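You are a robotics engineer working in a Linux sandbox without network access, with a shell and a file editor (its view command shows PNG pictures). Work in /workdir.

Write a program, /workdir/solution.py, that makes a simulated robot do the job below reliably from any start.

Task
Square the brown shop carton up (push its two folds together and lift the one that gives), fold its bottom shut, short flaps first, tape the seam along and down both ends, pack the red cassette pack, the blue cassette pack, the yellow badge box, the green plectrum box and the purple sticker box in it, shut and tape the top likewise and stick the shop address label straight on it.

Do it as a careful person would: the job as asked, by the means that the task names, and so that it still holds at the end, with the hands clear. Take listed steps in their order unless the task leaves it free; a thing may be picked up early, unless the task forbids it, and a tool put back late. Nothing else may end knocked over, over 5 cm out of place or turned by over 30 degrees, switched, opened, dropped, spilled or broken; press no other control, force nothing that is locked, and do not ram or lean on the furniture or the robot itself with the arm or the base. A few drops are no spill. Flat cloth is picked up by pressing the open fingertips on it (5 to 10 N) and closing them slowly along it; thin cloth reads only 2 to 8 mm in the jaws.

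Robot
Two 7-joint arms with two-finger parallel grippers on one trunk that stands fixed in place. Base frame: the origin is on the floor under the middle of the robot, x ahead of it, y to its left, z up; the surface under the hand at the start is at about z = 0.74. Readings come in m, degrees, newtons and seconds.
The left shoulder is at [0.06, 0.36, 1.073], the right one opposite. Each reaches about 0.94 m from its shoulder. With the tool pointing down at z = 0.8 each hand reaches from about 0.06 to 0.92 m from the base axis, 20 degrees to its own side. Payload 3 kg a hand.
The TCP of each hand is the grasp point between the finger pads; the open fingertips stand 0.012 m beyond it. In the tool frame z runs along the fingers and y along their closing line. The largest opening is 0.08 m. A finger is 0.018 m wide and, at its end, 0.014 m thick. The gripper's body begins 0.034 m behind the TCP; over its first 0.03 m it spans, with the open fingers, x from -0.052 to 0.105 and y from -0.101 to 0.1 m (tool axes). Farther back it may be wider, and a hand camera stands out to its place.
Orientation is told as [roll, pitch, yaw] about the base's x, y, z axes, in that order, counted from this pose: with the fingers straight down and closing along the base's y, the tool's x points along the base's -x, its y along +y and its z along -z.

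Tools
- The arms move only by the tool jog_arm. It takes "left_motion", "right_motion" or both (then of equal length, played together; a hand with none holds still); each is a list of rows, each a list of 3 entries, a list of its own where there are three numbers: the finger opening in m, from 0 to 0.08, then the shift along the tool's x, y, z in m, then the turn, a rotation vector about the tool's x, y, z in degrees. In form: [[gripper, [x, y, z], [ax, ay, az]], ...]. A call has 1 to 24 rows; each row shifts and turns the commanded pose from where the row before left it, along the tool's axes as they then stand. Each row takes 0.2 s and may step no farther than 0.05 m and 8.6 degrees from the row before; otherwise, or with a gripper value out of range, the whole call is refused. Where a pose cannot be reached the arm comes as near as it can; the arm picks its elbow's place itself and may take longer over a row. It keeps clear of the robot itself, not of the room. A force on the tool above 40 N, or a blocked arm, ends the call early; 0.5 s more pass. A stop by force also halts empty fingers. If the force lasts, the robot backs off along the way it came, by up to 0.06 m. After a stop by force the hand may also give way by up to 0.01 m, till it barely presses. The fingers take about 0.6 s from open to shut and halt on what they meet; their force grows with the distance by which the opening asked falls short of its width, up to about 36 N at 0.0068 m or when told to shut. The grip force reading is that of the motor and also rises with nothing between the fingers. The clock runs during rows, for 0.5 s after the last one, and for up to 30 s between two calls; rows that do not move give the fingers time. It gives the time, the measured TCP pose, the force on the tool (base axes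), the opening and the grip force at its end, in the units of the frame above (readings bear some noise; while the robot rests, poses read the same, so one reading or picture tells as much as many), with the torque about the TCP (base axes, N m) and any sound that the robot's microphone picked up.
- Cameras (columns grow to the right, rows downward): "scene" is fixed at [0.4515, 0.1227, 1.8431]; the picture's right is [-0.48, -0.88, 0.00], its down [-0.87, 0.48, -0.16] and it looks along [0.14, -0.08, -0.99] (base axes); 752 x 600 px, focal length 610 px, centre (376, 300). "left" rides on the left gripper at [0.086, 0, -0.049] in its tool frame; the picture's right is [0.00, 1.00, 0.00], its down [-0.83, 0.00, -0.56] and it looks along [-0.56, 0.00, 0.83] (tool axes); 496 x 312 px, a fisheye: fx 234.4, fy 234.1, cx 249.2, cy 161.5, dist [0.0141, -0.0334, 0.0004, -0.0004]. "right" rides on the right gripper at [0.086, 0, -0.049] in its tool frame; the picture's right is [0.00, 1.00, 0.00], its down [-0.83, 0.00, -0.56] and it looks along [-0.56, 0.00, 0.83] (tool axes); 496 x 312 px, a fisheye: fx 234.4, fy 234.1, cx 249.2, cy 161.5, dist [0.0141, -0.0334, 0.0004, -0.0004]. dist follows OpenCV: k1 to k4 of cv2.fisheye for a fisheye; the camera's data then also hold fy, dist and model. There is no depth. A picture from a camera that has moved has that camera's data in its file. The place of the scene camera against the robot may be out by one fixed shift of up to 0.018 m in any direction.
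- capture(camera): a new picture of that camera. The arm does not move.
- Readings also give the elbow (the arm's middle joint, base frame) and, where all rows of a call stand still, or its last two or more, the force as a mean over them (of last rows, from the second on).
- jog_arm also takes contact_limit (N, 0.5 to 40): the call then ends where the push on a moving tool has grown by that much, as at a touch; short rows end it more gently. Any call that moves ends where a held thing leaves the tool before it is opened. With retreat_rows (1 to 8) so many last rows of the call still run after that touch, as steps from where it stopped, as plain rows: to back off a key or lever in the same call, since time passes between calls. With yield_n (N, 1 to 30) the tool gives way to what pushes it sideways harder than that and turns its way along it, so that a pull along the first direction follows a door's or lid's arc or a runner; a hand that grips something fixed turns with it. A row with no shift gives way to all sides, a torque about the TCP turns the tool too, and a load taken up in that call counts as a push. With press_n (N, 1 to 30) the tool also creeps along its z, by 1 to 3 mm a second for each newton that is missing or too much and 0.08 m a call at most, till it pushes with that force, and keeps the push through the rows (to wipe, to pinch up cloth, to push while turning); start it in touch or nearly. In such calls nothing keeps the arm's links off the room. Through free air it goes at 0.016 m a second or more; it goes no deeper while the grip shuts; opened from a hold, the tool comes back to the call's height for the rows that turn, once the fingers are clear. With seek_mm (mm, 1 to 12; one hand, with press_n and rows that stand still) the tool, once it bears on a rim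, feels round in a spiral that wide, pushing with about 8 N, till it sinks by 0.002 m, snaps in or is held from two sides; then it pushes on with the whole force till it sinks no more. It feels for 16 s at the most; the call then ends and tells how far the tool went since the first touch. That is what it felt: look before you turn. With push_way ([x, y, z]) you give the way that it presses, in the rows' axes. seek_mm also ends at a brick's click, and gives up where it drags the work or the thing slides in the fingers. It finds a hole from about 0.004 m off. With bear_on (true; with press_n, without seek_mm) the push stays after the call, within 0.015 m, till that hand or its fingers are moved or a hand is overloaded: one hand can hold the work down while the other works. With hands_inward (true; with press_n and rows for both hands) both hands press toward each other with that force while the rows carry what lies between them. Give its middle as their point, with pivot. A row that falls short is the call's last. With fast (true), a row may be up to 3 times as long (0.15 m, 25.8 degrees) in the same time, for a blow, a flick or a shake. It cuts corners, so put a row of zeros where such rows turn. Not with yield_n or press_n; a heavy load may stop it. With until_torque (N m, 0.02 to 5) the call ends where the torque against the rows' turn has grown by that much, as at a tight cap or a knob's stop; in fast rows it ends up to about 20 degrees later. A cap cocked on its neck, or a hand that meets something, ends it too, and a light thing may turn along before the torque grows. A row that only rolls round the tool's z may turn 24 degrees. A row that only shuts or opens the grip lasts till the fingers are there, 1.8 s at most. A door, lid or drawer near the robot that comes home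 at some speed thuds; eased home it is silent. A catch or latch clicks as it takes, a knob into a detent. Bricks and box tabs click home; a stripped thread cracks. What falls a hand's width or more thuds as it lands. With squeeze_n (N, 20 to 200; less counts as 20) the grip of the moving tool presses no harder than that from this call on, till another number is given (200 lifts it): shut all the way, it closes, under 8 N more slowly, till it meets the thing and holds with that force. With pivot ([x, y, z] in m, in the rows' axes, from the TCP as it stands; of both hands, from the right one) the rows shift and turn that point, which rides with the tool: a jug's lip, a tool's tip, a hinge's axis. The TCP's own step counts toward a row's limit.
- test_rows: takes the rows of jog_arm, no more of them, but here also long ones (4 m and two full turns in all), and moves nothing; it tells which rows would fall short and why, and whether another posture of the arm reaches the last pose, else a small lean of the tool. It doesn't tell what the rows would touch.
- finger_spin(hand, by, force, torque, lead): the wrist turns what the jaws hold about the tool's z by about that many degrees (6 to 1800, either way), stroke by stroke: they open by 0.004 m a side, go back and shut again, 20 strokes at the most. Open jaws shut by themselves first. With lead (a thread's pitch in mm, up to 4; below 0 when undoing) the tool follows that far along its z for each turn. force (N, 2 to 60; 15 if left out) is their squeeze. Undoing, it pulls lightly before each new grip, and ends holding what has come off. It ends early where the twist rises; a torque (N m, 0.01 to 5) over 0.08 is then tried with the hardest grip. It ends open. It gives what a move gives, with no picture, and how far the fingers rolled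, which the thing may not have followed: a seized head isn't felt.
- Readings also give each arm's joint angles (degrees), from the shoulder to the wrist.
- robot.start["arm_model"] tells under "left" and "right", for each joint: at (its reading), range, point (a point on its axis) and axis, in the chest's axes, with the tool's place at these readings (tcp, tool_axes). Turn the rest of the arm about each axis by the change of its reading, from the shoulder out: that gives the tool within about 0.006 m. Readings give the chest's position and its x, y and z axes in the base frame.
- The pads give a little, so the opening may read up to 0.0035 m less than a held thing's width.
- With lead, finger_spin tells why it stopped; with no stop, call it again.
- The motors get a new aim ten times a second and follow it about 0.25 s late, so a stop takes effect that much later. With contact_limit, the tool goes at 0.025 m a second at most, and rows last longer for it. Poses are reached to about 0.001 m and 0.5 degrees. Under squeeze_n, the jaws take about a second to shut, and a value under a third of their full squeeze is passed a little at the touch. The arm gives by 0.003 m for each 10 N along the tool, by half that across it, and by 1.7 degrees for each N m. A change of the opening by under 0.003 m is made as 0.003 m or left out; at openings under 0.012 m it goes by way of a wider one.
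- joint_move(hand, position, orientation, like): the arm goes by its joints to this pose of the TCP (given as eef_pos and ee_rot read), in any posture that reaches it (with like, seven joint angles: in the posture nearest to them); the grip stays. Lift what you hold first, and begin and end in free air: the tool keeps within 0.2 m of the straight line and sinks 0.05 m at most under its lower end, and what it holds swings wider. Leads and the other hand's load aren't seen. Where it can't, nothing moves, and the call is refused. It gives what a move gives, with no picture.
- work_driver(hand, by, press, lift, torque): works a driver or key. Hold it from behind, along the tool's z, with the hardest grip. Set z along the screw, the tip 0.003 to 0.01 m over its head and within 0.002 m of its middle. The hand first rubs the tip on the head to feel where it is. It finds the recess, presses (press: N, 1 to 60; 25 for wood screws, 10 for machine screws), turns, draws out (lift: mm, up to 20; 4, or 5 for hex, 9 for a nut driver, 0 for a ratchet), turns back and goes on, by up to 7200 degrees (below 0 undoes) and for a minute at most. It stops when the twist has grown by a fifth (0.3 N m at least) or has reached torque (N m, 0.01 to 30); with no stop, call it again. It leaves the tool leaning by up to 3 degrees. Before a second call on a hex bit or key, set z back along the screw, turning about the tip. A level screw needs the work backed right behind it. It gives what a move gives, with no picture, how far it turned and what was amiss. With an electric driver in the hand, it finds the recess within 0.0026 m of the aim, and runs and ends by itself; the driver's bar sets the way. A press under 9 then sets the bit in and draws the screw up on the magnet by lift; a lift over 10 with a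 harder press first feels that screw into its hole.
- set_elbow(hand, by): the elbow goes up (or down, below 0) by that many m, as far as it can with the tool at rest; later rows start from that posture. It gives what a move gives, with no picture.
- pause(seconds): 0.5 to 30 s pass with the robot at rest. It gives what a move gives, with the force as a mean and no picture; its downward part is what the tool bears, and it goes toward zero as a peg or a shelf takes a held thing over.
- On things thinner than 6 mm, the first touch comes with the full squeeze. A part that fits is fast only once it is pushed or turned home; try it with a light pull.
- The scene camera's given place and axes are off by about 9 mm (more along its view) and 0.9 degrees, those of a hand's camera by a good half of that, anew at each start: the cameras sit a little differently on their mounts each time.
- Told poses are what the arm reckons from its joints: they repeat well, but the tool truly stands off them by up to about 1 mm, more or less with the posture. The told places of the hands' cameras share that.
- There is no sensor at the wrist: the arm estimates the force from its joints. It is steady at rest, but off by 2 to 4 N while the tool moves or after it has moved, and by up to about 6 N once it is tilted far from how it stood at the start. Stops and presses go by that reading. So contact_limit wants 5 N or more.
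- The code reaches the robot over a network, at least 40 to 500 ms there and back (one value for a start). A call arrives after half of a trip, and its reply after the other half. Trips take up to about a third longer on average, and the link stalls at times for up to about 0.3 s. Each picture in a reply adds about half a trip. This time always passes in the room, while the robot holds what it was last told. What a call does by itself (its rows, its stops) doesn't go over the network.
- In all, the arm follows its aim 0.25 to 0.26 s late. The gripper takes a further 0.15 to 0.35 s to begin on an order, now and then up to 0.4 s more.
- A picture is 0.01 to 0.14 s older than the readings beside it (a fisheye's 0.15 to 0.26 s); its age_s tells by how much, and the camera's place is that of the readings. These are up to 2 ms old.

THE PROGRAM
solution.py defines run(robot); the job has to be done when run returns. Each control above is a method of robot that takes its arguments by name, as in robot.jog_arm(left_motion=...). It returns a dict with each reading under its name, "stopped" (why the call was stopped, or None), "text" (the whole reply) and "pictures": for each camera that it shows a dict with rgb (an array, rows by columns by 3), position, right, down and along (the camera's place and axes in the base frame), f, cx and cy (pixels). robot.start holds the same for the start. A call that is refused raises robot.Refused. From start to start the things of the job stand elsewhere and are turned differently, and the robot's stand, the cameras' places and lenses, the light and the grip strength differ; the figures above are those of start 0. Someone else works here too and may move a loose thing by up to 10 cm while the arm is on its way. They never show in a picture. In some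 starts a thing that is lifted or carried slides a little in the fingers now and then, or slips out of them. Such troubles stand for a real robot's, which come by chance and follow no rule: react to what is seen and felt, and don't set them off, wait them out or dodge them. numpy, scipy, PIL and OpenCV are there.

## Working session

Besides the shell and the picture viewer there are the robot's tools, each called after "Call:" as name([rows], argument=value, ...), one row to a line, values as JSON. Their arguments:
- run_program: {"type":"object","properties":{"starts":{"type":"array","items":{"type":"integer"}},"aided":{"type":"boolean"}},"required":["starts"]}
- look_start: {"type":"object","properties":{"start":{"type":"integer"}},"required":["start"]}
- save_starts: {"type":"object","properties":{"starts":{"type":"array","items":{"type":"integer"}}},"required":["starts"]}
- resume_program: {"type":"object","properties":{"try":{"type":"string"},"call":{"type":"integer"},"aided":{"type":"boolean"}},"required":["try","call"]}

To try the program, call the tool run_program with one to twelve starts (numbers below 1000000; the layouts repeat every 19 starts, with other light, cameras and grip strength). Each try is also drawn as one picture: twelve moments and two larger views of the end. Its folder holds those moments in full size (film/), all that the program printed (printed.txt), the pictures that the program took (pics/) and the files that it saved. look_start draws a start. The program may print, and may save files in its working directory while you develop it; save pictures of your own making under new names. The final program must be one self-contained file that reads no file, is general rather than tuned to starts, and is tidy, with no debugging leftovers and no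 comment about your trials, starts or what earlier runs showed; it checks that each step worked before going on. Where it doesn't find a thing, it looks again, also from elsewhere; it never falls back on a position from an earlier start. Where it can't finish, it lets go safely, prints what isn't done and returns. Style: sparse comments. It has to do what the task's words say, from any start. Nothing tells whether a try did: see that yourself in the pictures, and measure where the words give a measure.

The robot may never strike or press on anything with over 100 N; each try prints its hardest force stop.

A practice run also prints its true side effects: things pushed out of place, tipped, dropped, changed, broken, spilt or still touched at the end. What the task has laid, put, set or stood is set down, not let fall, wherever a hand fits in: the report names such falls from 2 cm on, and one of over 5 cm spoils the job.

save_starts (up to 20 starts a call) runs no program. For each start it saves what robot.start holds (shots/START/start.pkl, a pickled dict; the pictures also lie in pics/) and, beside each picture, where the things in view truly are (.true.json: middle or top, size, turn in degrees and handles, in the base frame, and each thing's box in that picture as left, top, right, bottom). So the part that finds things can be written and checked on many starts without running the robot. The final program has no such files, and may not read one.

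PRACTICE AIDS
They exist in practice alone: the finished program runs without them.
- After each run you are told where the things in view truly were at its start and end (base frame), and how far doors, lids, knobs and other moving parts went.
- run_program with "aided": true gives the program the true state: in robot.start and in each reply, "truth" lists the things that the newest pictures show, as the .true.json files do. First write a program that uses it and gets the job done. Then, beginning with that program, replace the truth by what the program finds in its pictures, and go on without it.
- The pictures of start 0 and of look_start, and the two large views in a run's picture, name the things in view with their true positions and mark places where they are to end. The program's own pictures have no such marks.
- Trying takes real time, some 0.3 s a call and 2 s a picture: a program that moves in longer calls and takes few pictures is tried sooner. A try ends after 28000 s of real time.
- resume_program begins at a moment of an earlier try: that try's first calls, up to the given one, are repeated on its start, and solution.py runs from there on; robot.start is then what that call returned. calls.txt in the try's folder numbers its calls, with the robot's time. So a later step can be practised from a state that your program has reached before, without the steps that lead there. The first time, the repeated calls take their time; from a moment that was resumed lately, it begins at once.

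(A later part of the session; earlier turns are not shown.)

View /workdir/v/a.png

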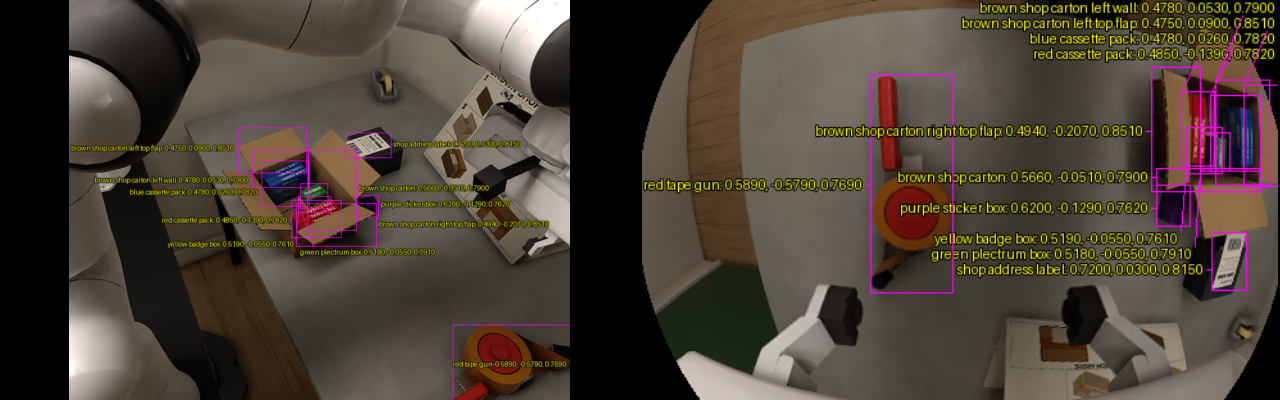

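```bash
cd /workdir; wc -l src/*.py; cat src/g_items.py
```

```text
   167 src/a_geo.py
   155 src/b_things.py
   380 src/c_see.py
   334 src/d_arm.py
   196 src/e_world.py
   155 src/f_poses.py
   218 src/g_items.py
   284 src/h_carton.py
   175 src/i_flaps.py
   184 src/j_gun.py
   206 src/k_tape.py
   171 src/l_label.py
    59 src/m_job.py
  2684 total
from f_poses import *
# ---------------------------------------------------------------- handling the items

SOFT_GRIP, FULL_GRIP = 20, 200


@dataclass
class Grasp:
    """How a hand takes an item: the camera's bearing from the item's length, and the hand's lean."""
    hand: str
    side: int
    roll: float
    pitch: float
    offset: float

    @property
    def fits_carton(self):
        return self.side % 180 == 0 and self.roll == 0 and abs(self.pitch) < 12 and self.offset >= 0

    def width(self, item):
        return item.size[1 if self.side % 180 == 0 else 0]

    def pose(self, item):
        camera = heading(item.pose[2] + self.side)
        R = aim(-Z, camera)
        tall = item.size[2] > 0.045
        point = item.foot + (item.size[2] - (0.01 if tall else 0.002)) * Z
        if self.side % 180 == 0 and item.size[0] < 0.09:
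            point += self.offset * item.size[0] * camera
        opening = min(0.08, self.width(item) + 0.016)
        return point, turn(R[:, 0], self.roll) @ turn(R[:, 1], self.pitch) @ R, opening


def backed(pose, by):
    return (pose[0] - by * pose[1][:, 2], *pose[1:])


class Handler(World):
    """Picks items up and sets them down."""

    def __init__(self, robot):
        super().__init__(robot)
        self.held = None
        self.place = self.keep_free = None

    def can_reach(self, hand, pose, obstacles, room=0.004, ease=0.4):
        """Whether the hand gets to a pose, coming along its fingers."""
        way = [backed(pose, by) for by in (0.09, 0.03, 0)]
        if gap(np.concatenate([hand_shape(*p) for p in way]), obstacles) < room:
            return False
        return self.rig.arms[hand].posture(way, "down", obstacles)[1] > ease

    def grasps(self, item, obstacles):
        """The ways to take an item, best first."""
        near = "left" if item.pose[1] > -0.03 else "right"

        def cost(g):
            camera_away = heading(item.pose[2] + g.side) @ (X + SIDE[g.hand] * -Y)
            return 6 * (not g.fits_carton) + 2 * (g.hand != near) + (g.roll ** 2 + g.pitch ** 2) / 150 + camera_away / 4

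        options = itertools.product(HANDS, (0, 180, 90, 270), (0, -9, 9, -18, 18), (0, -9, 9, -20, 20), (0.29, -0.1))
        for grasp in sorted((Grasp(*option) for option in options), key=cost):
            if grasp.width(item) < 0.072 and self.can_reach(grasp.hand, grasp.pose(item), obstacles):
                yield grasp

    def packing_obstacles(self, colour):
        """What will stand around an item once its turn to be packed comes."""
        earlier = list(ITEMS)[:list(ITEMS).index(colour) + 1]
        return np.concatenate([self.obstacles("carton", *earlier), open_carton(self.place).boxes()])

    def ready_to_pack(self, colour, item):
        """Whether the item can be taken straight into the open carton."""
        obstacles = self.packing_obstacles(colour)
        grasps = (Grasp(hand, side, 0, pitch, 0.29) for pitch in (0, 9, -9) for hand in HANDS for side in (0, 180))
        return any(self.can_reach(grasp.hand, grasp.pose(item), obstacles, 0.007) for grasp in grasps)

    def loosest(self, colour):
        """The item itself if the fingers get around it, or else its nearest neighbour that they do."""
        shape = self.items[colour].boxes()
        order = sorted(self.items, key=lambda c: gap(self.items[c].boxes(), shape))
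        return next((c for c in order if next(self.grasps(self.items[c], self.obstacles(c)), None)), colour)

    def refind(self, colour, views=()):
        item = views and self.find_item(colour, views)
        self.items[colour] = item or self.search(lambda v: self.find_item(colour, v))
        return self.items[colour]

    def reach_for(self, colour, grasp):
        """Goes down around an item, looking on the way; tells whether it is between the fingers."""
        rig, hand, item = self.rig, grasp.hand, self.items[colour]
        self.home(OTHER[hand])
        self.travel(hand, (*backed(grasp.pose(item), 0.09)[:2], 0.08), "down", then=[grasp.pose(item)])
        above = rig.told[hand][0]
        seen = self.refind(colour, [self.view(hand)])
        seen.pose[2] = item.pose[2] + wrap(seen.pose[2] - item.pose[2], 180)
        if norm(rig.told[hand][0] - above) > 0.001:
            return False
        if norm((seen.pose - item.pose) / (0.008, 0.008, 8)) > 1 or not np.allclose(seen.size, item.size):
            return False
        pose = grasp.pose(seen)
        rig.move(hand, backed(pose, 0.05), step=0.014, dwell=2)
        met = rig.move(hand, pose, step=0.01, contact_limit=10)
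        if not met and not misplaced(self.view(hand), seen.boxes(), colour):
            return True
        rig.move(hand, backed(pose, 0.09), step=0.012, dwell=2)
        self.refind(colour, [self.view(hand)])
        return False

    def pick(self, colour):
        rig = self.rig
        for _ in range(5):
            grasp = next(self.grasps(self.items[colour], self.obstacles(colour)), None)
            if grasp is None:
                self.refind(colour)
            elif self.reach_for(colour, grasp):
                break
        else:
            raise Setback(f"the fingers do not get around the {ITEMS[colour][0]}")
        hand, (p, R) = grasp.hand, rig.told[grasp.hand]
        rig.fingers(hand, 0.0, squeeze_n=SOFT_GRIP)
        self.held = colour, grasp
        self.take(hand, colour, placed(self.items[colour].boxes(), -R.T @ p, R.T))
        self.check_hold()
        rig.shift(hand, 0.015 * Z, step=0.005, dwell=2)
        self.check_hold()
        rig.shift(hand, 0.065 * Z, step=0.015)
        self.check_hold()
        return grasp

    def check_hold(self):
        colour, grasp = self.held
        if abs(self.rig.width(grasp.hand) - grasp.width(self.items[colour])) > 0.007:
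            raise Setback(f"the {ITEMS[colour][0]} is not in the fingers")

    def carry(self, pose, then):
        self.travel(self.held[1].hand, pose[:2], "down", then=[then])
        self.check_hold()

    def let_go(self, clear):
        colour, grasp = self.held
        rig, hand = self.rig, grasp.hand
        rig.fingers(hand, min(0.08, grasp.width(self.items[colour]) + clear))
        self.held = None
        self.leave(hand)
        rig.move(hand, backed(rig.told[hand], 0.04), step=0.012)

    def parking_spot(self, avoid=NOTHING):
        """A free place for the held item, if possible one from which it can be taken for packing."""
        colour, grasp = self.held
        item, obstacles = self.items[colour], self.obstacles(colour)
        bare = self.bare | (np.linalg.norm(GRID - item.foot, axis=2) < 0.6 * item.size[0] + 0.035)
        free = cv2.distanceTransform(bare.astype(np.uint8), cv2.DIST_L2, 3) * 0.01
        cells = GRID[::2, ::2][(free > 0.6 * item.size[0] + 0.01)[::2, ::2]]
        cells = cells[(cells[:, 0] < 0.8) & (cells[:, 0] > self.edge + 0.04) & (cells[:, 1] * SIDE[grasp.hand] < 0.3)]
        cells = cells[np.argsort(np.linalg.norm(cells - item.foot, axis=1))]
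        keep_free = np.concatenate([self.keep_free, avoid])
        hand_room = min(0.008, gap(hand_shape(*grasp.pose(item)), obstacles[:1]) - 0.001)
        for (room, choosy), cell in itertools.product(((0.035, True), (0.015, True), (0.015, False)), cells):
            for yaw in (0, 90):
                spot = replace(item, pose=np.r_[cell[:2], item.pose[2] + wrap(yaw - item.pose[2], 180)])
                shape = spot.boxes()
                if gap(shape, obstacles[1:]) < room or gap(shape, keep_free) < room / 2:
                    continue
                if self.can_reach(grasp.hand, grasp.pose(spot), obstacles, hand_room, 0.8 if choosy else 0.5):
                    if not choosy or self.ready_to_pack(colour, spot):
                        return spot
        raise Setback("there is no free place on the table")

    def set_down(self, spot):
        colour, grasp = self.held
        pose = grasp.pose(spot)[:2]
        self.carry(lifted(pose, 0.08), pose)
        self.rig.move(grasp.hand, lifted(pose, 0.025), step=0.014)
        self.rig.move(grasp.hand, lifted(pose, -0.001), step=0.006, contact_limit=8)
        self.let_go(0.016)
        self.items[colour] = spot
        self.rig.move(grasp.hand, (*backed(pose, 0.1), 0.08), dwell=2)
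        self.refind(colour, [self.view(grasp.hand)])

    def make_way(self, colour):
        """Sets an item aside, or first the neighbour that keeps the fingers from it."""
        first = self.loosest(colour)
        self.pick(first)
        self.set_down(self.parking_spot(NOTHING if first == colour else grown(self.items[colour].boxes(), 0.09)))

    def withdraw(self, hand):
        """Backs a hand off and up, gently, into free air."""
        rig = self.rig
        for _ in range(4):
            rig.told[hand] = rig.pose(hand)
            shape = np.concatenate([hand_shape(*rig.told[hand], rig.width(hand)), placed(rig.load[hand], *rig.told[hand])])
            if gap(shape, self.obstacles()) > 0.06:
                return
            try:
                if not len(rig.load[hand]):
                    rig.move(hand, backed(rig.told[hand], 0.025), step=0.01, contact_limit=15)
                rig.shift(hand, 0.06 * Z, step=0.01, contact_limit=15)
            except Setback as setback:
                print(f"while backing off: {setback}")

    def drop_task(self):
        """After a setback: sets a held item down, or looks for it if it is gone."""
        if not self.held:
            return
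        colour, grasp = self.held
        try:
            self.check_hold()
        except Setback:
            self.rig.fingers(grasp.hand, min(0.08, self.rig.width(grasp.hand) + 0.012))
            self.held = None
            self.leave(grasp.hand)
            self.withdraw(grasp.hand)
            self.rig.fingers(grasp.hand, 0.08)
            self.refind(colour, [self.view(grasp.hand)])
            return
        self.rig.told[grasp.hand] = self.rig.pose(grasp.hand)
        self.rig.shift(grasp.hand, 0.1 * Z, step=0.01)
        self.set_down(self.parking_spot())
```

```bash
cd /workdir; cat src/i_flaps.py; cat src/m_job.py
```

```text
from h_carton import *
# ---------------------------------------------------------------- flaps and packing

# The hands' roll and opening while they fold the near long flap over the short ones.
NEAR_FLAP = ((42, 0.066), (48, 0.054), (54, 0.043), (58, 0.033), (60, 0.024), (60, 0.016))
# Where the TCP lets each item go: along, across and above the carton's middle, roll, pitch, camera's side.
SEATS = {
    "red": (0.059, 0, 0.027, 15, 0, -1),
    "blue": (-0.059, 0, 0.029, -15, 0, -1),
    "yellow": (0, 0.019, 0.001, 0, 5, -1),
    "green": (0, 0.019, 0.016, 0, 0, -1),
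    "purple": (0, -0.024, 0.002, 0, 5, 1),
}


def seat_pose(carton, colour, up=0.0):
    along, across, height, roll, pitch, camera = SEATS[colour]
    along -= np.sign(along) * min(0.008, up / 4)
    R = aim(-Z, camera * carton.v)
    R = turn(carton.v, -roll) @ turn(R[:, 1], pitch) @ R
    return carton.centre + along * carton.u + across * carton.v + (height + up) * Z, R


class Packer(Folder):
    """Works the flaps and fills the carton."""

    def see_flaps(self, expected, posture="down"):
        """Looks at the standing carton after its upper flaps were worked."""
        before = replace(self.carton, pose=self.carton.pose.copy())
        self.carton.flaps[:] = expected
        unsure = {"bottom" if self.carton.roll == UPTURNED else "top": 25}
        return self.see_carton(posture=posture, guesses=[self.carton, before], **unsure)

    def leave_short_flap(self, hand):
        rig, carton = self.rig, self.carton
        rig.move(hand, [straddle_pose(carton, hand, 92, opening, 60) for opening in (0.022, 0.028, 0.034)], dwell=2)
        rig.move(hand, straddle_pose(carton, hand, 92, 0.034, 60, lift=0.008), step=0.005)
        rig.move(hand, straddle_pose(carton, hand, 92, 0.034, 60, lift=0.008, back=0.07), step=0.01)

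    def leave_seam(self):
        p, R = self.rig.told["left"]
        self.rig.move("left", [(p + 0.02 * Z, R, 0.04), (p + 0.04 * Z, R, 0.07), (p + 0.1 * Z, R, 0.08)], step=0.005)

    def fold_flaps(self):
        """Folds the short flaps, then the long ones, which stay low enough to keep the short ones down."""
        rig, carton = self.rig, self.carton
        start = min(*carton.flaps[:2], 5) - 5
        above = {h: lifted(straddle_pose(carton, h, start, lift=0.05), 0.12) for h in HANDS}
        self.bring_both([above, *(pair(straddle_pose, carton, *args) for args in ([start], [92], [92, 0.016, 60]))], "inward")
        rig.both([pair(straddle_pose, carton, start, lift=lift) for lift in (0.05, 0.004)], step=0.02)
        rig.both([pair(straddle_pose, carton, angle) for angle in np.linspace(start, 92, 19)], step=0.006, dwell=2)
        for roll, opening in NEAR_FLAP:
            rig.both([pair(straddle_pose, carton, 92, opening, roll)], deg=3, dwell=2)
        carton.flaps[:2] = 90
        self.leave_short_flap("left")
        rig.shift("left", 0.12 * Z - 0.03 * carton.u)
        p, R, opening = seam_pose(carton, 0, -0.1, 0.3, 0.01)
        self.travel("left", (p + 0.1 * Z, R, opening), "down", then=[seam_pose(carton, a, -0.02, 0.3) for a in (0, 94)],
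                    beside=rig.shape("right"))
        rig.move("left", [lifted(seam_pose(carton, 0, -0.02, 0.3, 0.02), up) for up in (0.05, 0)], step=0.02)
        rig.move("left", [seam_pose(carton, a, -0.02, 0.3) for a in np.linspace(0, 60, 13)], step=0.006, dwell=2)
        self.leave_short_flap("right")
        rig.move("left", [seam_pose(carton, a, -0.02, 0.3) for a in np.linspace(60, 94, 8)], step=0.006, dwell=2)
        rig.pause(2)
        self.leave_seam()
        rig.shift("right", 0.08 * carton.u + 0.15 * Z)
        self.see_flaps([89, 89, 42, 42])

    def shut(self):
        for _ in range(3):
            flaps = self.carton.flaps
            shorts_in = min(flaps[:2]) > 40
            if shorts_in and min(flaps[2:]) > 28:
                return
            if max(flaps[2:]) > (28 if shorts_in else 3):
                self.bend_flaps(True, -1, -max(flaps[2:]), 25, 5)
                self.see_flaps([*flaps[:2], -5, -5])
            if min(flaps[2:]) < -14 or min(flaps[:2]) < -35:
                self.raise_flaps()
            self.fold_flaps()
        raise Setback("the flaps do not stay folded")

    def fold_end(self):
        self.see_flaps(self.carton.flaps)
        self.shut()

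    def bend_flaps(self, long, side, start, most, end):
        """Pushes two opposite flaps from leaning out by `start` to `most`, and eases off to `end`."""
        rig, carton = self.rig, self.carton

        def at(angle, **options):
            return pair(flap_pose, carton, long, angle, side, **options)

        off = 0.008 if side < 0 else 0.0
        self.bring_both([apart(carton, at(start, off=off, up=0.11), 0.06), at(start), at(most), at(end, up=0.13)], "down")
        rig.both([at(start, off=off, up=0.11), at(start, off=off)], step=0.015)
        rig.both([at(angle) for angle in np.linspace(start, most, 20)], step=0.01, dwell=3)
        above = at(end, off=0.005, up=0.13)
        rig.both([at(angle) for angle in np.linspace(most, end, 7)] + [above, apart(carton, above, 0.06)], step=0.015)

    def spread_flaps(self):
        """Bends the top flaps outward, so that a hand can reach into the carton."""
        for _ in range(3):
            flaps = self.carton.flaps.copy()
            if max(flaps[:2]) < -55 and max(flaps[2:]) < -45:
                return
            if max(flaps[:2]) >= -55:
                self.bend_flaps(False, -1, -max(flaps[:2]), 125, 60)
            if max(flaps[2:]) >= -45:
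                self.bend_flaps(True, -1, -max(flaps[2:]), 110, 45)
            self.see_flaps([-66, -66, -57, -57])
        raise Setback("the top flaps do not stay spread")

    def raise_flaps(self):
        flaps = self.carton.flaps.copy()
        if min(flaps[2:]) < -14:
            self.bend_flaps(True, 1, 23 - min(flaps[2:]), -13, 30)
        if min(flaps[:2]) < -35:
            self.bend_flaps(False, 1, 22 - min(flaps[:2]), -2, 30)
        self.see_flaps([-20, -20, -5, -5])

    def holds(self, colour, views):
        """Whether the item is seen inside the carton."""
        carton, size = self.carton, ITEMS[colour][1]
        places = [p - carton.centre for view in views for p in blobs(view, colour, TABLE + 0.06, 0.5 * size[0] * size[1])]
        return any(abs(p @ carton.u) < 0.11 and abs(p @ carton.v) < 0.08 for p in places)

    def part_packs(self, hand):
        """Opens the fingers between the two cassette packs, which makes room for the small boxes."""
        rig, carton = self.rig, self.carton
        R = aim(-Z, -carton.v)
        low = carton.centre + 0.01 * carton.v + 0.005 * Z, turn(R[:, 1], 11) @ R
        rig.move(hand, (*lifted(low, 0.08), 0.0), step=0.025, dwell=4)
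        if not rig.move(hand, low, step=0.01, contact_limit=10):
            rig.move(hand, [(*low, opening) for opening in np.arange(0.02, 0.067, 0.005)], dwell=4)
            rig.fingers(hand, 0.02)
        rig.move(hand, lifted(low, 0.08), step=0.012)
        rig.move(hand, lifted(low, 0.22))

    def pack(self, colour):
        rig = self.rig
        if colour not in self.items:
            return
        for _ in range(3):
            if self.loosest(colour) != colour:
                self.make_way(colour)
            grasp = self.pick(colour)
            if grasp.fits_carton:
                break
            self.set_down(self.parking_spot())
        else:
            raise Setback(f"no grip on the {ITEMS[colour][0]} fits into the carton")
        hand = grasp.hand
        for _ in range(3):
            before = self.carton.centre
            self.carry(seat_pose(self.carton, colour, 0.21), seat_pose(self.carton, colour))
            rig.pause(0.5)
            self.fit_carton([self.view(hand)], [self.carton], np.r_[np.zeros(5), [2] * 4])
            if norm(self.carton.centre - before) < 0.015:
                break
        rig.move(hand, seat_pose(self.carton, colour, 0.115), step=0.02)
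        self.check_hold()
        rig.move(hand, [seat_pose(self.carton, colour, up) for up in (0.032, 0)], step=0.01, contact_limit=8)
        if rig.pose(hand)[0][2] > seat_pose(self.carton, colour, 0.018)[0][2]:
            raise Setback(f"the {ITEMS[colour][0]} does not go into the carton")
        self.let_go(0.006)
        rig.move(hand, seat_pose(self.carton, colour, 0.1), step=0.015)
        rig.move(hand, (seat_pose(self.carton, colour, 0.21)[0], aim(-Z, SEATS[colour][5] * self.carton.v), 0.08), dwell=2)
        view = self.view(hand)
        if not self.holds(colour, [view]):
            self.refind(colour, [view])
            raise Setback(f"the {ITEMS[colour][0]} is not in the carton")
        del self.items[colour]
        if colour == "blue":
            self.part_packs(hand)
from l_label import *
# ---------------------------------------------------------------- the job


class Job(Labeller):
    def steps(self):
        return [
            ("find the things", self.survey),
            ("make room for the carton", lambda: (self.plan(), self.move_gun_aside(), self.drag())),
            ("square the carton up", self.square),
            ("turn it bottom up", lambda: self.turn_to(UPTURNED)),
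            ("fold its bottom shut", self.fold_end),
            ("tape its bottom", self.seal),
            ("turn it upright", lambda: self.turn_to(UPRIGHT)),
            ("spread its top flaps", self.spread_flaps),
            *((f"pack the {name}", lambda colour=colour: self.pack(colour)) for colour, (name, _) in ITEMS.items()),
            ("fold its top shut", self.fold_end),
            ("tape its top", self.seal),
            ("stick the label on", self.stick_label),
            ("clear the hands", lambda: self.home(*HANDS)),
        ]

    def recover(self):
        """Puts down what the hands hold, takes them into free air and looks at the carton anew."""
        if self.label_grasp:
            return self.withdraw(OTHER[self.label_grasp.hand])
        self.drop_task()
        self.disentangle()
        for hand in HANDS:
            self.withdraw(hand)
        if self.gun_grasp:
            self.put_gun_away()
        if self.carton and self.carton.roll % 2 == 0:
            self.see_flaps(self.carton.flaps)

    def attempt(self, name, step):
        for _ in range(5):
            try:
                if not self.held and not self.gun_grasp:
                    step()
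                    return True
            except Setback as setback:
                print(f"{name}: {setback}")
            try:
                self.recover()
            except Setback as setback:
                print(f"{name}, while recovering: {setback}")
        return False


def run(robot):
    job = Job(robot)
    steps = job.steps()
    while steps and job.attempt(*steps[0]):
        steps.pop(0)
    if steps:
        print("Not done: " + "; ".join(name for name, _ in steps) + ".")
    else:
        print("The carton is packed, taped and labelled.")
```

```bash
cd /workdir; cat src/b_things.py src/e_world.py
```

```text
from a_geo import *
# ---------------------------------------------------------------- the things of the job

ITEMS = {
    "red": ("red cassette pack", (0.109, 0.051, 0.070)),
    "blue": ("blue cassette pack", (0.109, 0.051, 0.070)),
    "yellow": ("yellow badge box", (0.070, 0.046, 0.034)),
    "green": ("green plectrum box", (0.056, 0.040, 0.026)),
    "purple": ("purple sticker box", (0.060, 0.044, 0.030)),
}
CARD = 0.003
FLAP = 0.081
UPRIGHT, LYING, UPTURNED = 0, 1, 2
# The tape gun lies on its plate: x runs from the handle to the roller, the origin is under the roll.
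GUN_HANDLE = block((-0.1895, -0.058), (-0.037, -0.015), (0.012, 0.046))
GUN_RED = np.concatenate([GUN_HANDLE, disc(0, 0, 0.0355, (0.0527, 0.0547))])
GUN_BODY = np.concatenate([block((-0.19, -0.056), (-0.039, -0.013), (0, 0.047)),
                           block((-0.056, 0.056), (-0.056, 0.056), (0, 0.058)),
                           block((0.044, 0.118), (-0.072, -0.024), (0, 0.058))])
# How else it can come to rest: its roll about the handle, the rise of its nose, the height of the handle's middle.
GUN_FALLS = ((180, 5, 0.022), (-90, 21.3, 0.034), (90, 6.7, 0.019))
GUN_GRIP = vec(-0.07, -0.026, 0.029)
GUN_ROLLER = vec(0.1055, -0.0595, 0.026)
# The label sticks out of its feeder toward -x.
LABEL = block((-0.057, 0.057), (-0.038, 0.038), (0.0747, 0.0753))
FEEDER = block((-0.033, 0.085), (-0.06, 0.06), (0, 0.075))


@dataclass
class Thing:
    """A rigid thing on the table; its pose is x, y and yaw."""
    shape: np.ndarray
    pose: np.ndarray

    @property
    def foot(self):
        return at_height(self.pose, TABLE)

    @property
    def size(self):
        return 2 * np.diag(self.shape[0, 1:])

    def boxes(self, pose=None):
        pose = self.pose if pose is None else pose
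        return placed(self.shape, at_height(pose, TABLE), turn(Z, pose[2]))


@dataclass
class Gun(Thing):
    """The tape gun; once it has fallen, its pose is that of the handle's middle."""
    fall: tuple = None

    def part(self, boxes):
        """Takes boxes from the gun's own axes to where they are."""
        return placed(fallen(boxes, self.fall), self.foot, turn(Z, self.pose[2]))

    @property
    def body(self):
        return self.part(GUN_BODY)


def fallen(boxes, fall):
    if not fall:
        return boxes
    R = turn(Y, -fall[1]) @ turn(X, fall[0])
    return placed(boxes, fall[2] * Z - R @ GUN_HANDLE[0, 0], R)


def gun_marks():
    """Spots on the gun by colour, each as its place and its outward direction."""
    def ring(radius, z, angles, out=None):
        return [(radius * heading(a) + z * Z, heading(a) if out is None else out) for a in angles]

    tape = ring(0.047, 0.053, range(0, 360, 30), Z) + ring(0.047, 0.003, range(60, 121, 15), -Z)
    tape += ring(0.055, 0.03, range(-135, 150, 15))
    tape += [(GUN_ROLLER + 0.012 * out + z * Z, out) for out in (X, -Y) for z in (-0.015, 0, 0.015)]
    plate = [(vec(x, y, 0), -Z) for x in (-0.05, -0.025, 0, 0.025) for y in (-0.02, 0)]
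    marks = {"gun": ring(0.022, 0.055, range(0, 360, 30), Z), "tape": tape, "card": tape, "table": plate}
    return {colour: np.array(spots) for colour, spots in marks.items()}


def brick(size):
    return block((-size[0] / 2, size[0] / 2), (-size[1] / 2, size[1] / 2), (0, size[2]))


@dataclass
class Carton:
    """Its pose is x, y, yaw, the angle of its corners, and how far each flap is folded in.

    Flaps count left, right, back, front, first at the bottom and then at the top; `roll` counts
    quarter turns away from upright.
    """
    pose: np.ndarray
    roll: int = LYING
    sealed: bool = False

    @property
    def u(self):
        return heading(self.pose[2])

    @property
    def v(self):
        return heading(self.pose[2] + 90)

    @property
    def centre(self):
        return self.middle(self.pose)

    @property
    def flaps(self):
        """The angles of the flaps at the end that is up; writing to them changes the carton."""
        return self.pose[4:8] if self.roll == UPTURNED else self.pose[8:12]

    def moved(self, x, y, yaw):
        return replace(self, pose=np.r_[x, y, yaw, self.pose[3:]])

    def shifted(self, by):
        return self.moved(*(self.pose[:2] + by[:2]), self.pose[2])

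    def opened(self, angle, slide=0.0):
        """The lying carton with its corners at another angle; the wall on the table slides to the right."""
        shift = (slide + 0.08 * (cos(angle) - cos(self.pose[3]))) * self.u[:2]
        return replace(self, pose=np.r_[self.pose[:2] + shift, self.pose[2], angle, self.pose[4:]])

    def middle(self, pose):
        standing = 0.05 if self.sealed and self.roll == UPRIGHT else 0.128
        return at_height(pose, TABLE + (CARD + 0.08 * sin(pose[3]) if self.roll % 2 else standing))

    def boxes(self, pose=None):
        pose = self.pose if pose is None else pose
        side = vec(cos(pose[3]), -sin(pose[3]), 0)
        ends = vec(-sin(pose[3]), -cos(pose[3]), 0)
        middles = np.array([-0.11 * X, 0.11 * X, 0.08 * side, -0.08 * side])
        along = np.array([0.08 * side, 0.08 * side, 0.11 * X, 0.11 * X])
        out = np.array([ends, -ends, -Y, Y])
        hinge = vec(0.044, 0.044, 0.048, 0.048)[:, None] * Z
        narrow = vec(0.962, 0.962, 0.973, 0.973)[:, None]
        half = CARD / 2
        parts = [np.stack([middles + half * out, along, hinge, half * out], 1)]
        for end, angles in ((-1, pose[4:8, None]), (1, pose[8:12, None])):
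            rise = end * cos(angles) * Z - sin(angles) * out
            face = end * sin(angles) * Z + cos(angles) * out
            centres = middles + end * hinge + FLAP / 2 * rise + half * face
            parts.append(np.stack([centres, narrow * along, FLAP / 2 * rise, half * face], 1))
        axes = turn(Z, pose[2]) @ turn(X, -90 * self.roll)
        return placed(np.concatenate(parts), self.middle(pose), axes)


def flat_carton(x, y, yaw):
    return Carton(np.r_[x, y, yaw, 2.0, np.zeros(8)])


def open_carton(place):
    """Upright on its taped bottom, with the top flaps spread."""
    return Carton(np.r_[place, 90, [90] * 4, -66, -66, -57, -57], UPRIGHT, True)
from d_arm import *
# ---------------------------------------------------------------- finding the things

# Where the hands look over the table from: x, y, pitch.
LOOKOUTS = {
    "left": [(0.47, 0.2, 20), (0.6, 0.24, 5), (0.58, 0.36, 20), (0.62, 0.04, 15), (0.4, 0.3, 25)],
    "right": [(0.47, -0.28, 20), (0.6, -0.24, 5), (0.58, -0.5, 20), (0.62, -0.12, 15), (0.4, -0.45, 25)],
}
GRID = np.dstack([*np.meshgrid(np.arange(0.15, 1.0, 0.01), np.arange(-0.75, 0.65, 0.01)), np.full((140, 85), TABLE)])


class World:
    """What the robot knows of the table, and the looks that keep it up to date."""

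    def __init__(self, robot):
        self.rig = Rig(robot)
        self.edge = 0.2
        self.carton = self.gun = self.label = self.carried = None
        self.items = {}
        self.bare = np.zeros(GRID.shape[:2], bool)

    def view(self, hand):
        return View(*self.rig.picture(hand), self.edge)

    def take(self, hand, name, load):
        self.carried, self.rig.load[hand] = name, load

    def leave(self, hand):
        self.take(hand, None, NOTHING)

    def fixtures(self):
        shapes = [block((self.edge, 1.2), (-1, 1), (0, TABLE)), block((-1, 1.5), (self.rig.wall, 1), (0, 2))]
        if self.label:
            shapes.append(replace(self.label, shape=np.concatenate([FEEDER, LABEL])).boxes())
        return np.concatenate(shapes)

    def obstacles(self, *without):
        things = {"carton": self.carton, "gun": self.gun, **self.items}
        standing = [t.body if name == "gun" else t.boxes()
                    for name, t in things.items() if t and name not in (*without, self.carried)]
        return np.concatenate([self.fixtures(), *standing])

    def travel(self, hand, pose, like, **options):
        self.rig.travel(hand, pose, like, self.obstacles(), **options)

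    def bring_both(self, poses, like):
        """Takes the hands to the first of some pairs of poses, in postures that suit the rest."""
        rig, ways = self.rig, {h: [pose[h] for pose in poses] for h in HANDS}
        room = {h: gap(hand_shape(*ways[h][0]), rig.shape(OTHER[h])) for h in HANDS}
        first = max(HANDS, key=room.get)
        second = OTHER[first]
        if room[first] < 0.02:
            self.home(second)
        beside = np.concatenate([hand_shape(*pose[:2], 0) for pose in ways[second]])
        self.travel(first, ways[first][0], like, then=ways[first][1:], beside=beside)
        self.travel(second, ways[second][0], like, then=ways[second][1:], beside=rig.sweep(first, ways[first]))

    def home(self, *hands):
        for hand in hands:
            if norm(self.rig.told[hand][0] - HOME[hand][0]) > 0.01:
                self.travel(hand, HOME[hand], "down")

    def find_flat_carton(self, views):
        sheet, match = find([block((-0.19, 0.19), (-0.129, 0.129), (0, 0.009))], "card", views, range(-170, 0, 20))
        if match > 0.7:
            return flat_carton(*sheet.pose[:2], wrap(sheet.pose[2] + 90, 180) - 90)

    def find_gun(self, views):
        def has_roll(gun):
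            ring = gun.foot + np.array([0.047 * heading(a) for a in range(0, 360, 10)])[None] + 0.053 * Z
            return max(v.sample(v.mask("card"), v.project(ring)).mean() for v in views) > 0.5

        gun, match = find([GUN_RED], "gun", views, range(-180, 180, 5), has_roll)
        return Gun(gun.shape, gun.pose) if match > 0.5 else None

    def find_fallen_gun(self, views):
        """The gun on its edge or upside down: placed by its handle, told by the colours around that."""
        def likeness(gun):
            shares = []
            for colour, marks in gun_marks().items():
                points, outs = gun.part(marks).transpose(1, 0, 2)
                right, seen = 0, 0
                for view in views:
                    sight, pixels = view.origin - points, view.project(points)[None]
                    facing = (sight * outs).sum(1) > 0.3 * np.linalg.norm(sight, axis=1)
                    right += view.sample(view.mask(colour), pixels)[0] @ facing
                    seen += view.sample(view.clear, pixels)[0] @ facing
                shares.append(right / seen if seen > 3 else 0.5)
            return np.mean(shares)

        guns = []
        for fall, first in itertools.product(GUN_FALLS, (0, 120, 240)):
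            handle, match = find([fallen(GUN_HANDLE, fall)], "gun", views, range(first, first + 120, 10))
            guns += [Gun(handle.shape, handle.pose, fall)] if match > 0.4 else []
        gun = max(guns, key=likeness, default=None)
        return gun if gun and likeness(gun) > 0.51 else None

    def find_item(self, colour, views):
        a, b, c = ITEMS[colour][1]
        gun = self.gun.boxes() if self.gun and colour == "red" else []
        shapes = [brick(size) for size in ((a, b, c), (a, c, b), (max(b, c), min(b, c), a))]
        item, match = find(shapes, colour, views, range(0, 180, 22), lambda t: gap(t.boxes(), gun) > 0)
        return item if match > 0.5 else None

    def find_label(self, views):
        def dark_share(label):
            rim = [(x, y, 0.075) for x in np.linspace(-0.02, 0.075, 8) for y in (-0.05, 0.05)]
            rim += [(0.072, y, 0.075) for y in np.linspace(-0.05, 0.05, 16)]
            points = (label.foot + np.array(rim) @ turn(Z, label.pose[2]).T)[None]
            dark, seen = np.sum([[v.sample(m, v.project(points)).sum() for m in (v.mask("black"), v.clear)] for v in views], 0)
            return dark / max(seen, 16)

        def fed(label):
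            cover = Cover(views, label.boxes(), "black", 0.1)
            ways = label, replace(label, pose=label.pose + (0, 0, 180))
            return max(ways, key=lambda way: cover.score(replace(way, shape=FEEDER).boxes()))

        label, match = find([LABEL], "white", views, range(-90, 90, 22), lambda t: dark_share(fed(t)) > 0.35)
        return fed(label) if match > 0.4 else None

    def fit_carton(self, views, guesses, slack):
        """The best of some guesses at the carton, fitted to the views; `slack` is for corners and flaps."""
        def fit(guess, reach):
            cover = Cover(views, guess.boxes(), "card", reach)
            pose, _ = cover.climb(guess.boxes, guess.pose, np.r_[reach, reach, 300 * reach, slack[0], np.zeros(8)])
            sigma = np.r_[0.01, 0.01, 4, slack]
            pose = cover.scan(guess.boxes, pose, 4 + np.flatnonzero(slack[1:] > 20), range(-90, 91, 15))
            pose, _ = cover.climb(guess.boxes, pose, np.where(np.arange(12) < 3, sigma, sigma * (sigma > 4)), rounds=3)
            pose, _ = snap(guess.boxes, pose, np.where(sigma > 20, pose, np.r_[pose[:3], guess.pose[3:]]), sigma, views, "card")
            return cover.match(guess.boxes(pose)), replace(guess, pose=pose)

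        for reach in (0.03, 0.12):
            match, carton = max((fit(guess, reach) for guess in guesses), key=lambda result: result[0])
            if match > 0.85:
                break
        if match < 0.7:
            raise Setback("the carton does not look as it should")
        self.carton = carton
        return match

    def lookout(self, hand, index):
        x, y, pitch = LOOKOUTS[hand][index]
        return vec(x, y, 1.1), tool(0, pitch, 0), 0.08

    def search(self, finder, hands=HANDS):
        """Looks from one lookout after another until the finder finds its thing."""
        for index, hand in itertools.product(range(len(LOOKOUTS["left"])), hands):
            self.home(OTHER[hand])
            self.travel(hand, self.lookout(hand, index), "down")
            thing = finder([self.view(hand)])
            if thing:
                return thing
        raise Setback("a thing is nowhere in view")

    def over_flat_carton(self):
        """Pictures from above both folds, with the hands turned camera outward."""
        middle = at_height(self.carton.centre, 1.05)
        middle[1] = np.clip(middle[1], -0.3, 0.1)
        self.rig.go(dwell=1, **{h: (middle - 0.15 * SIDE[h] * Y, tool(0, 0, 90 * SIDE[h]), 0.06) for h in HANDS})
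        return [self.rig.picture(h) for h in HANDS]

    def survey(self):
        """Finds everything, and how the hand cameras really sit on their mounts."""
        rig, pictures = self.rig, []
        for index in (0, 1):
            rig.go(dwell=1, **{h: self.lookout(h, index) for h in HANDS})
            pictures += [rig.picture(h) for h in HANDS]
        self.edge = table_edge([View(*p, 0.4) for p in pictures[:2]])
        views = [View(*p, self.edge) for p in pictures]
        rig.wall = wall_line(views[0])
        self.carton = self.find_flat_carton(views) or self.search(self.find_flat_carton)
        pictures += self.over_flat_carton()
        self.calibrate(pictures)
        views = [View(*p, self.edge) for p in pictures]
        self.gun = self.find_gun(views) or self.search(self.find_gun, HANDS[::-1])
        self.label = self.find_label(views) or self.search(self.find_label)
        for colour in ITEMS:
            self.items[colour] = self.find_item(colour, views) or self.search(lambda v: self.find_item(colour, v))
        self.note_bare(views)

    def calibrate(self, pictures):
        """Fits the mounts to the flat carton, which may have been moved since the earlier pictures."""
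        views = [View(*p, self.edge) for p in pictures]
        self.carton = self.find_flat_carton(views[-2:]) or self.carton
        shape = self.carton.boxes()
        agreeing = [v for v in views if Cover([v], shape, "card", 0.03).match(shape) > 0.8]
        if len(agreeing) < 4:
            raise Setback("the views of the carton do not agree")
        calibrate([(self.carton, "card", agreeing)], list(self.rig.lenses.values()))

    def note_bare(self, views):
        for view in views:
            plain = view.mask("table") & ~view.mask("white") & ~view.mask("black")
            plain = cv2.erode(plain.astype(np.uint8), np.ones((3, 3)))
            self.bare |= view.sample(plain, view.project(GRID)) > 0.9
        self.bare &= (GRID[..., 0] > self.edge) & (GRID[..., 1] < self.rig.wall - 0.12)
```

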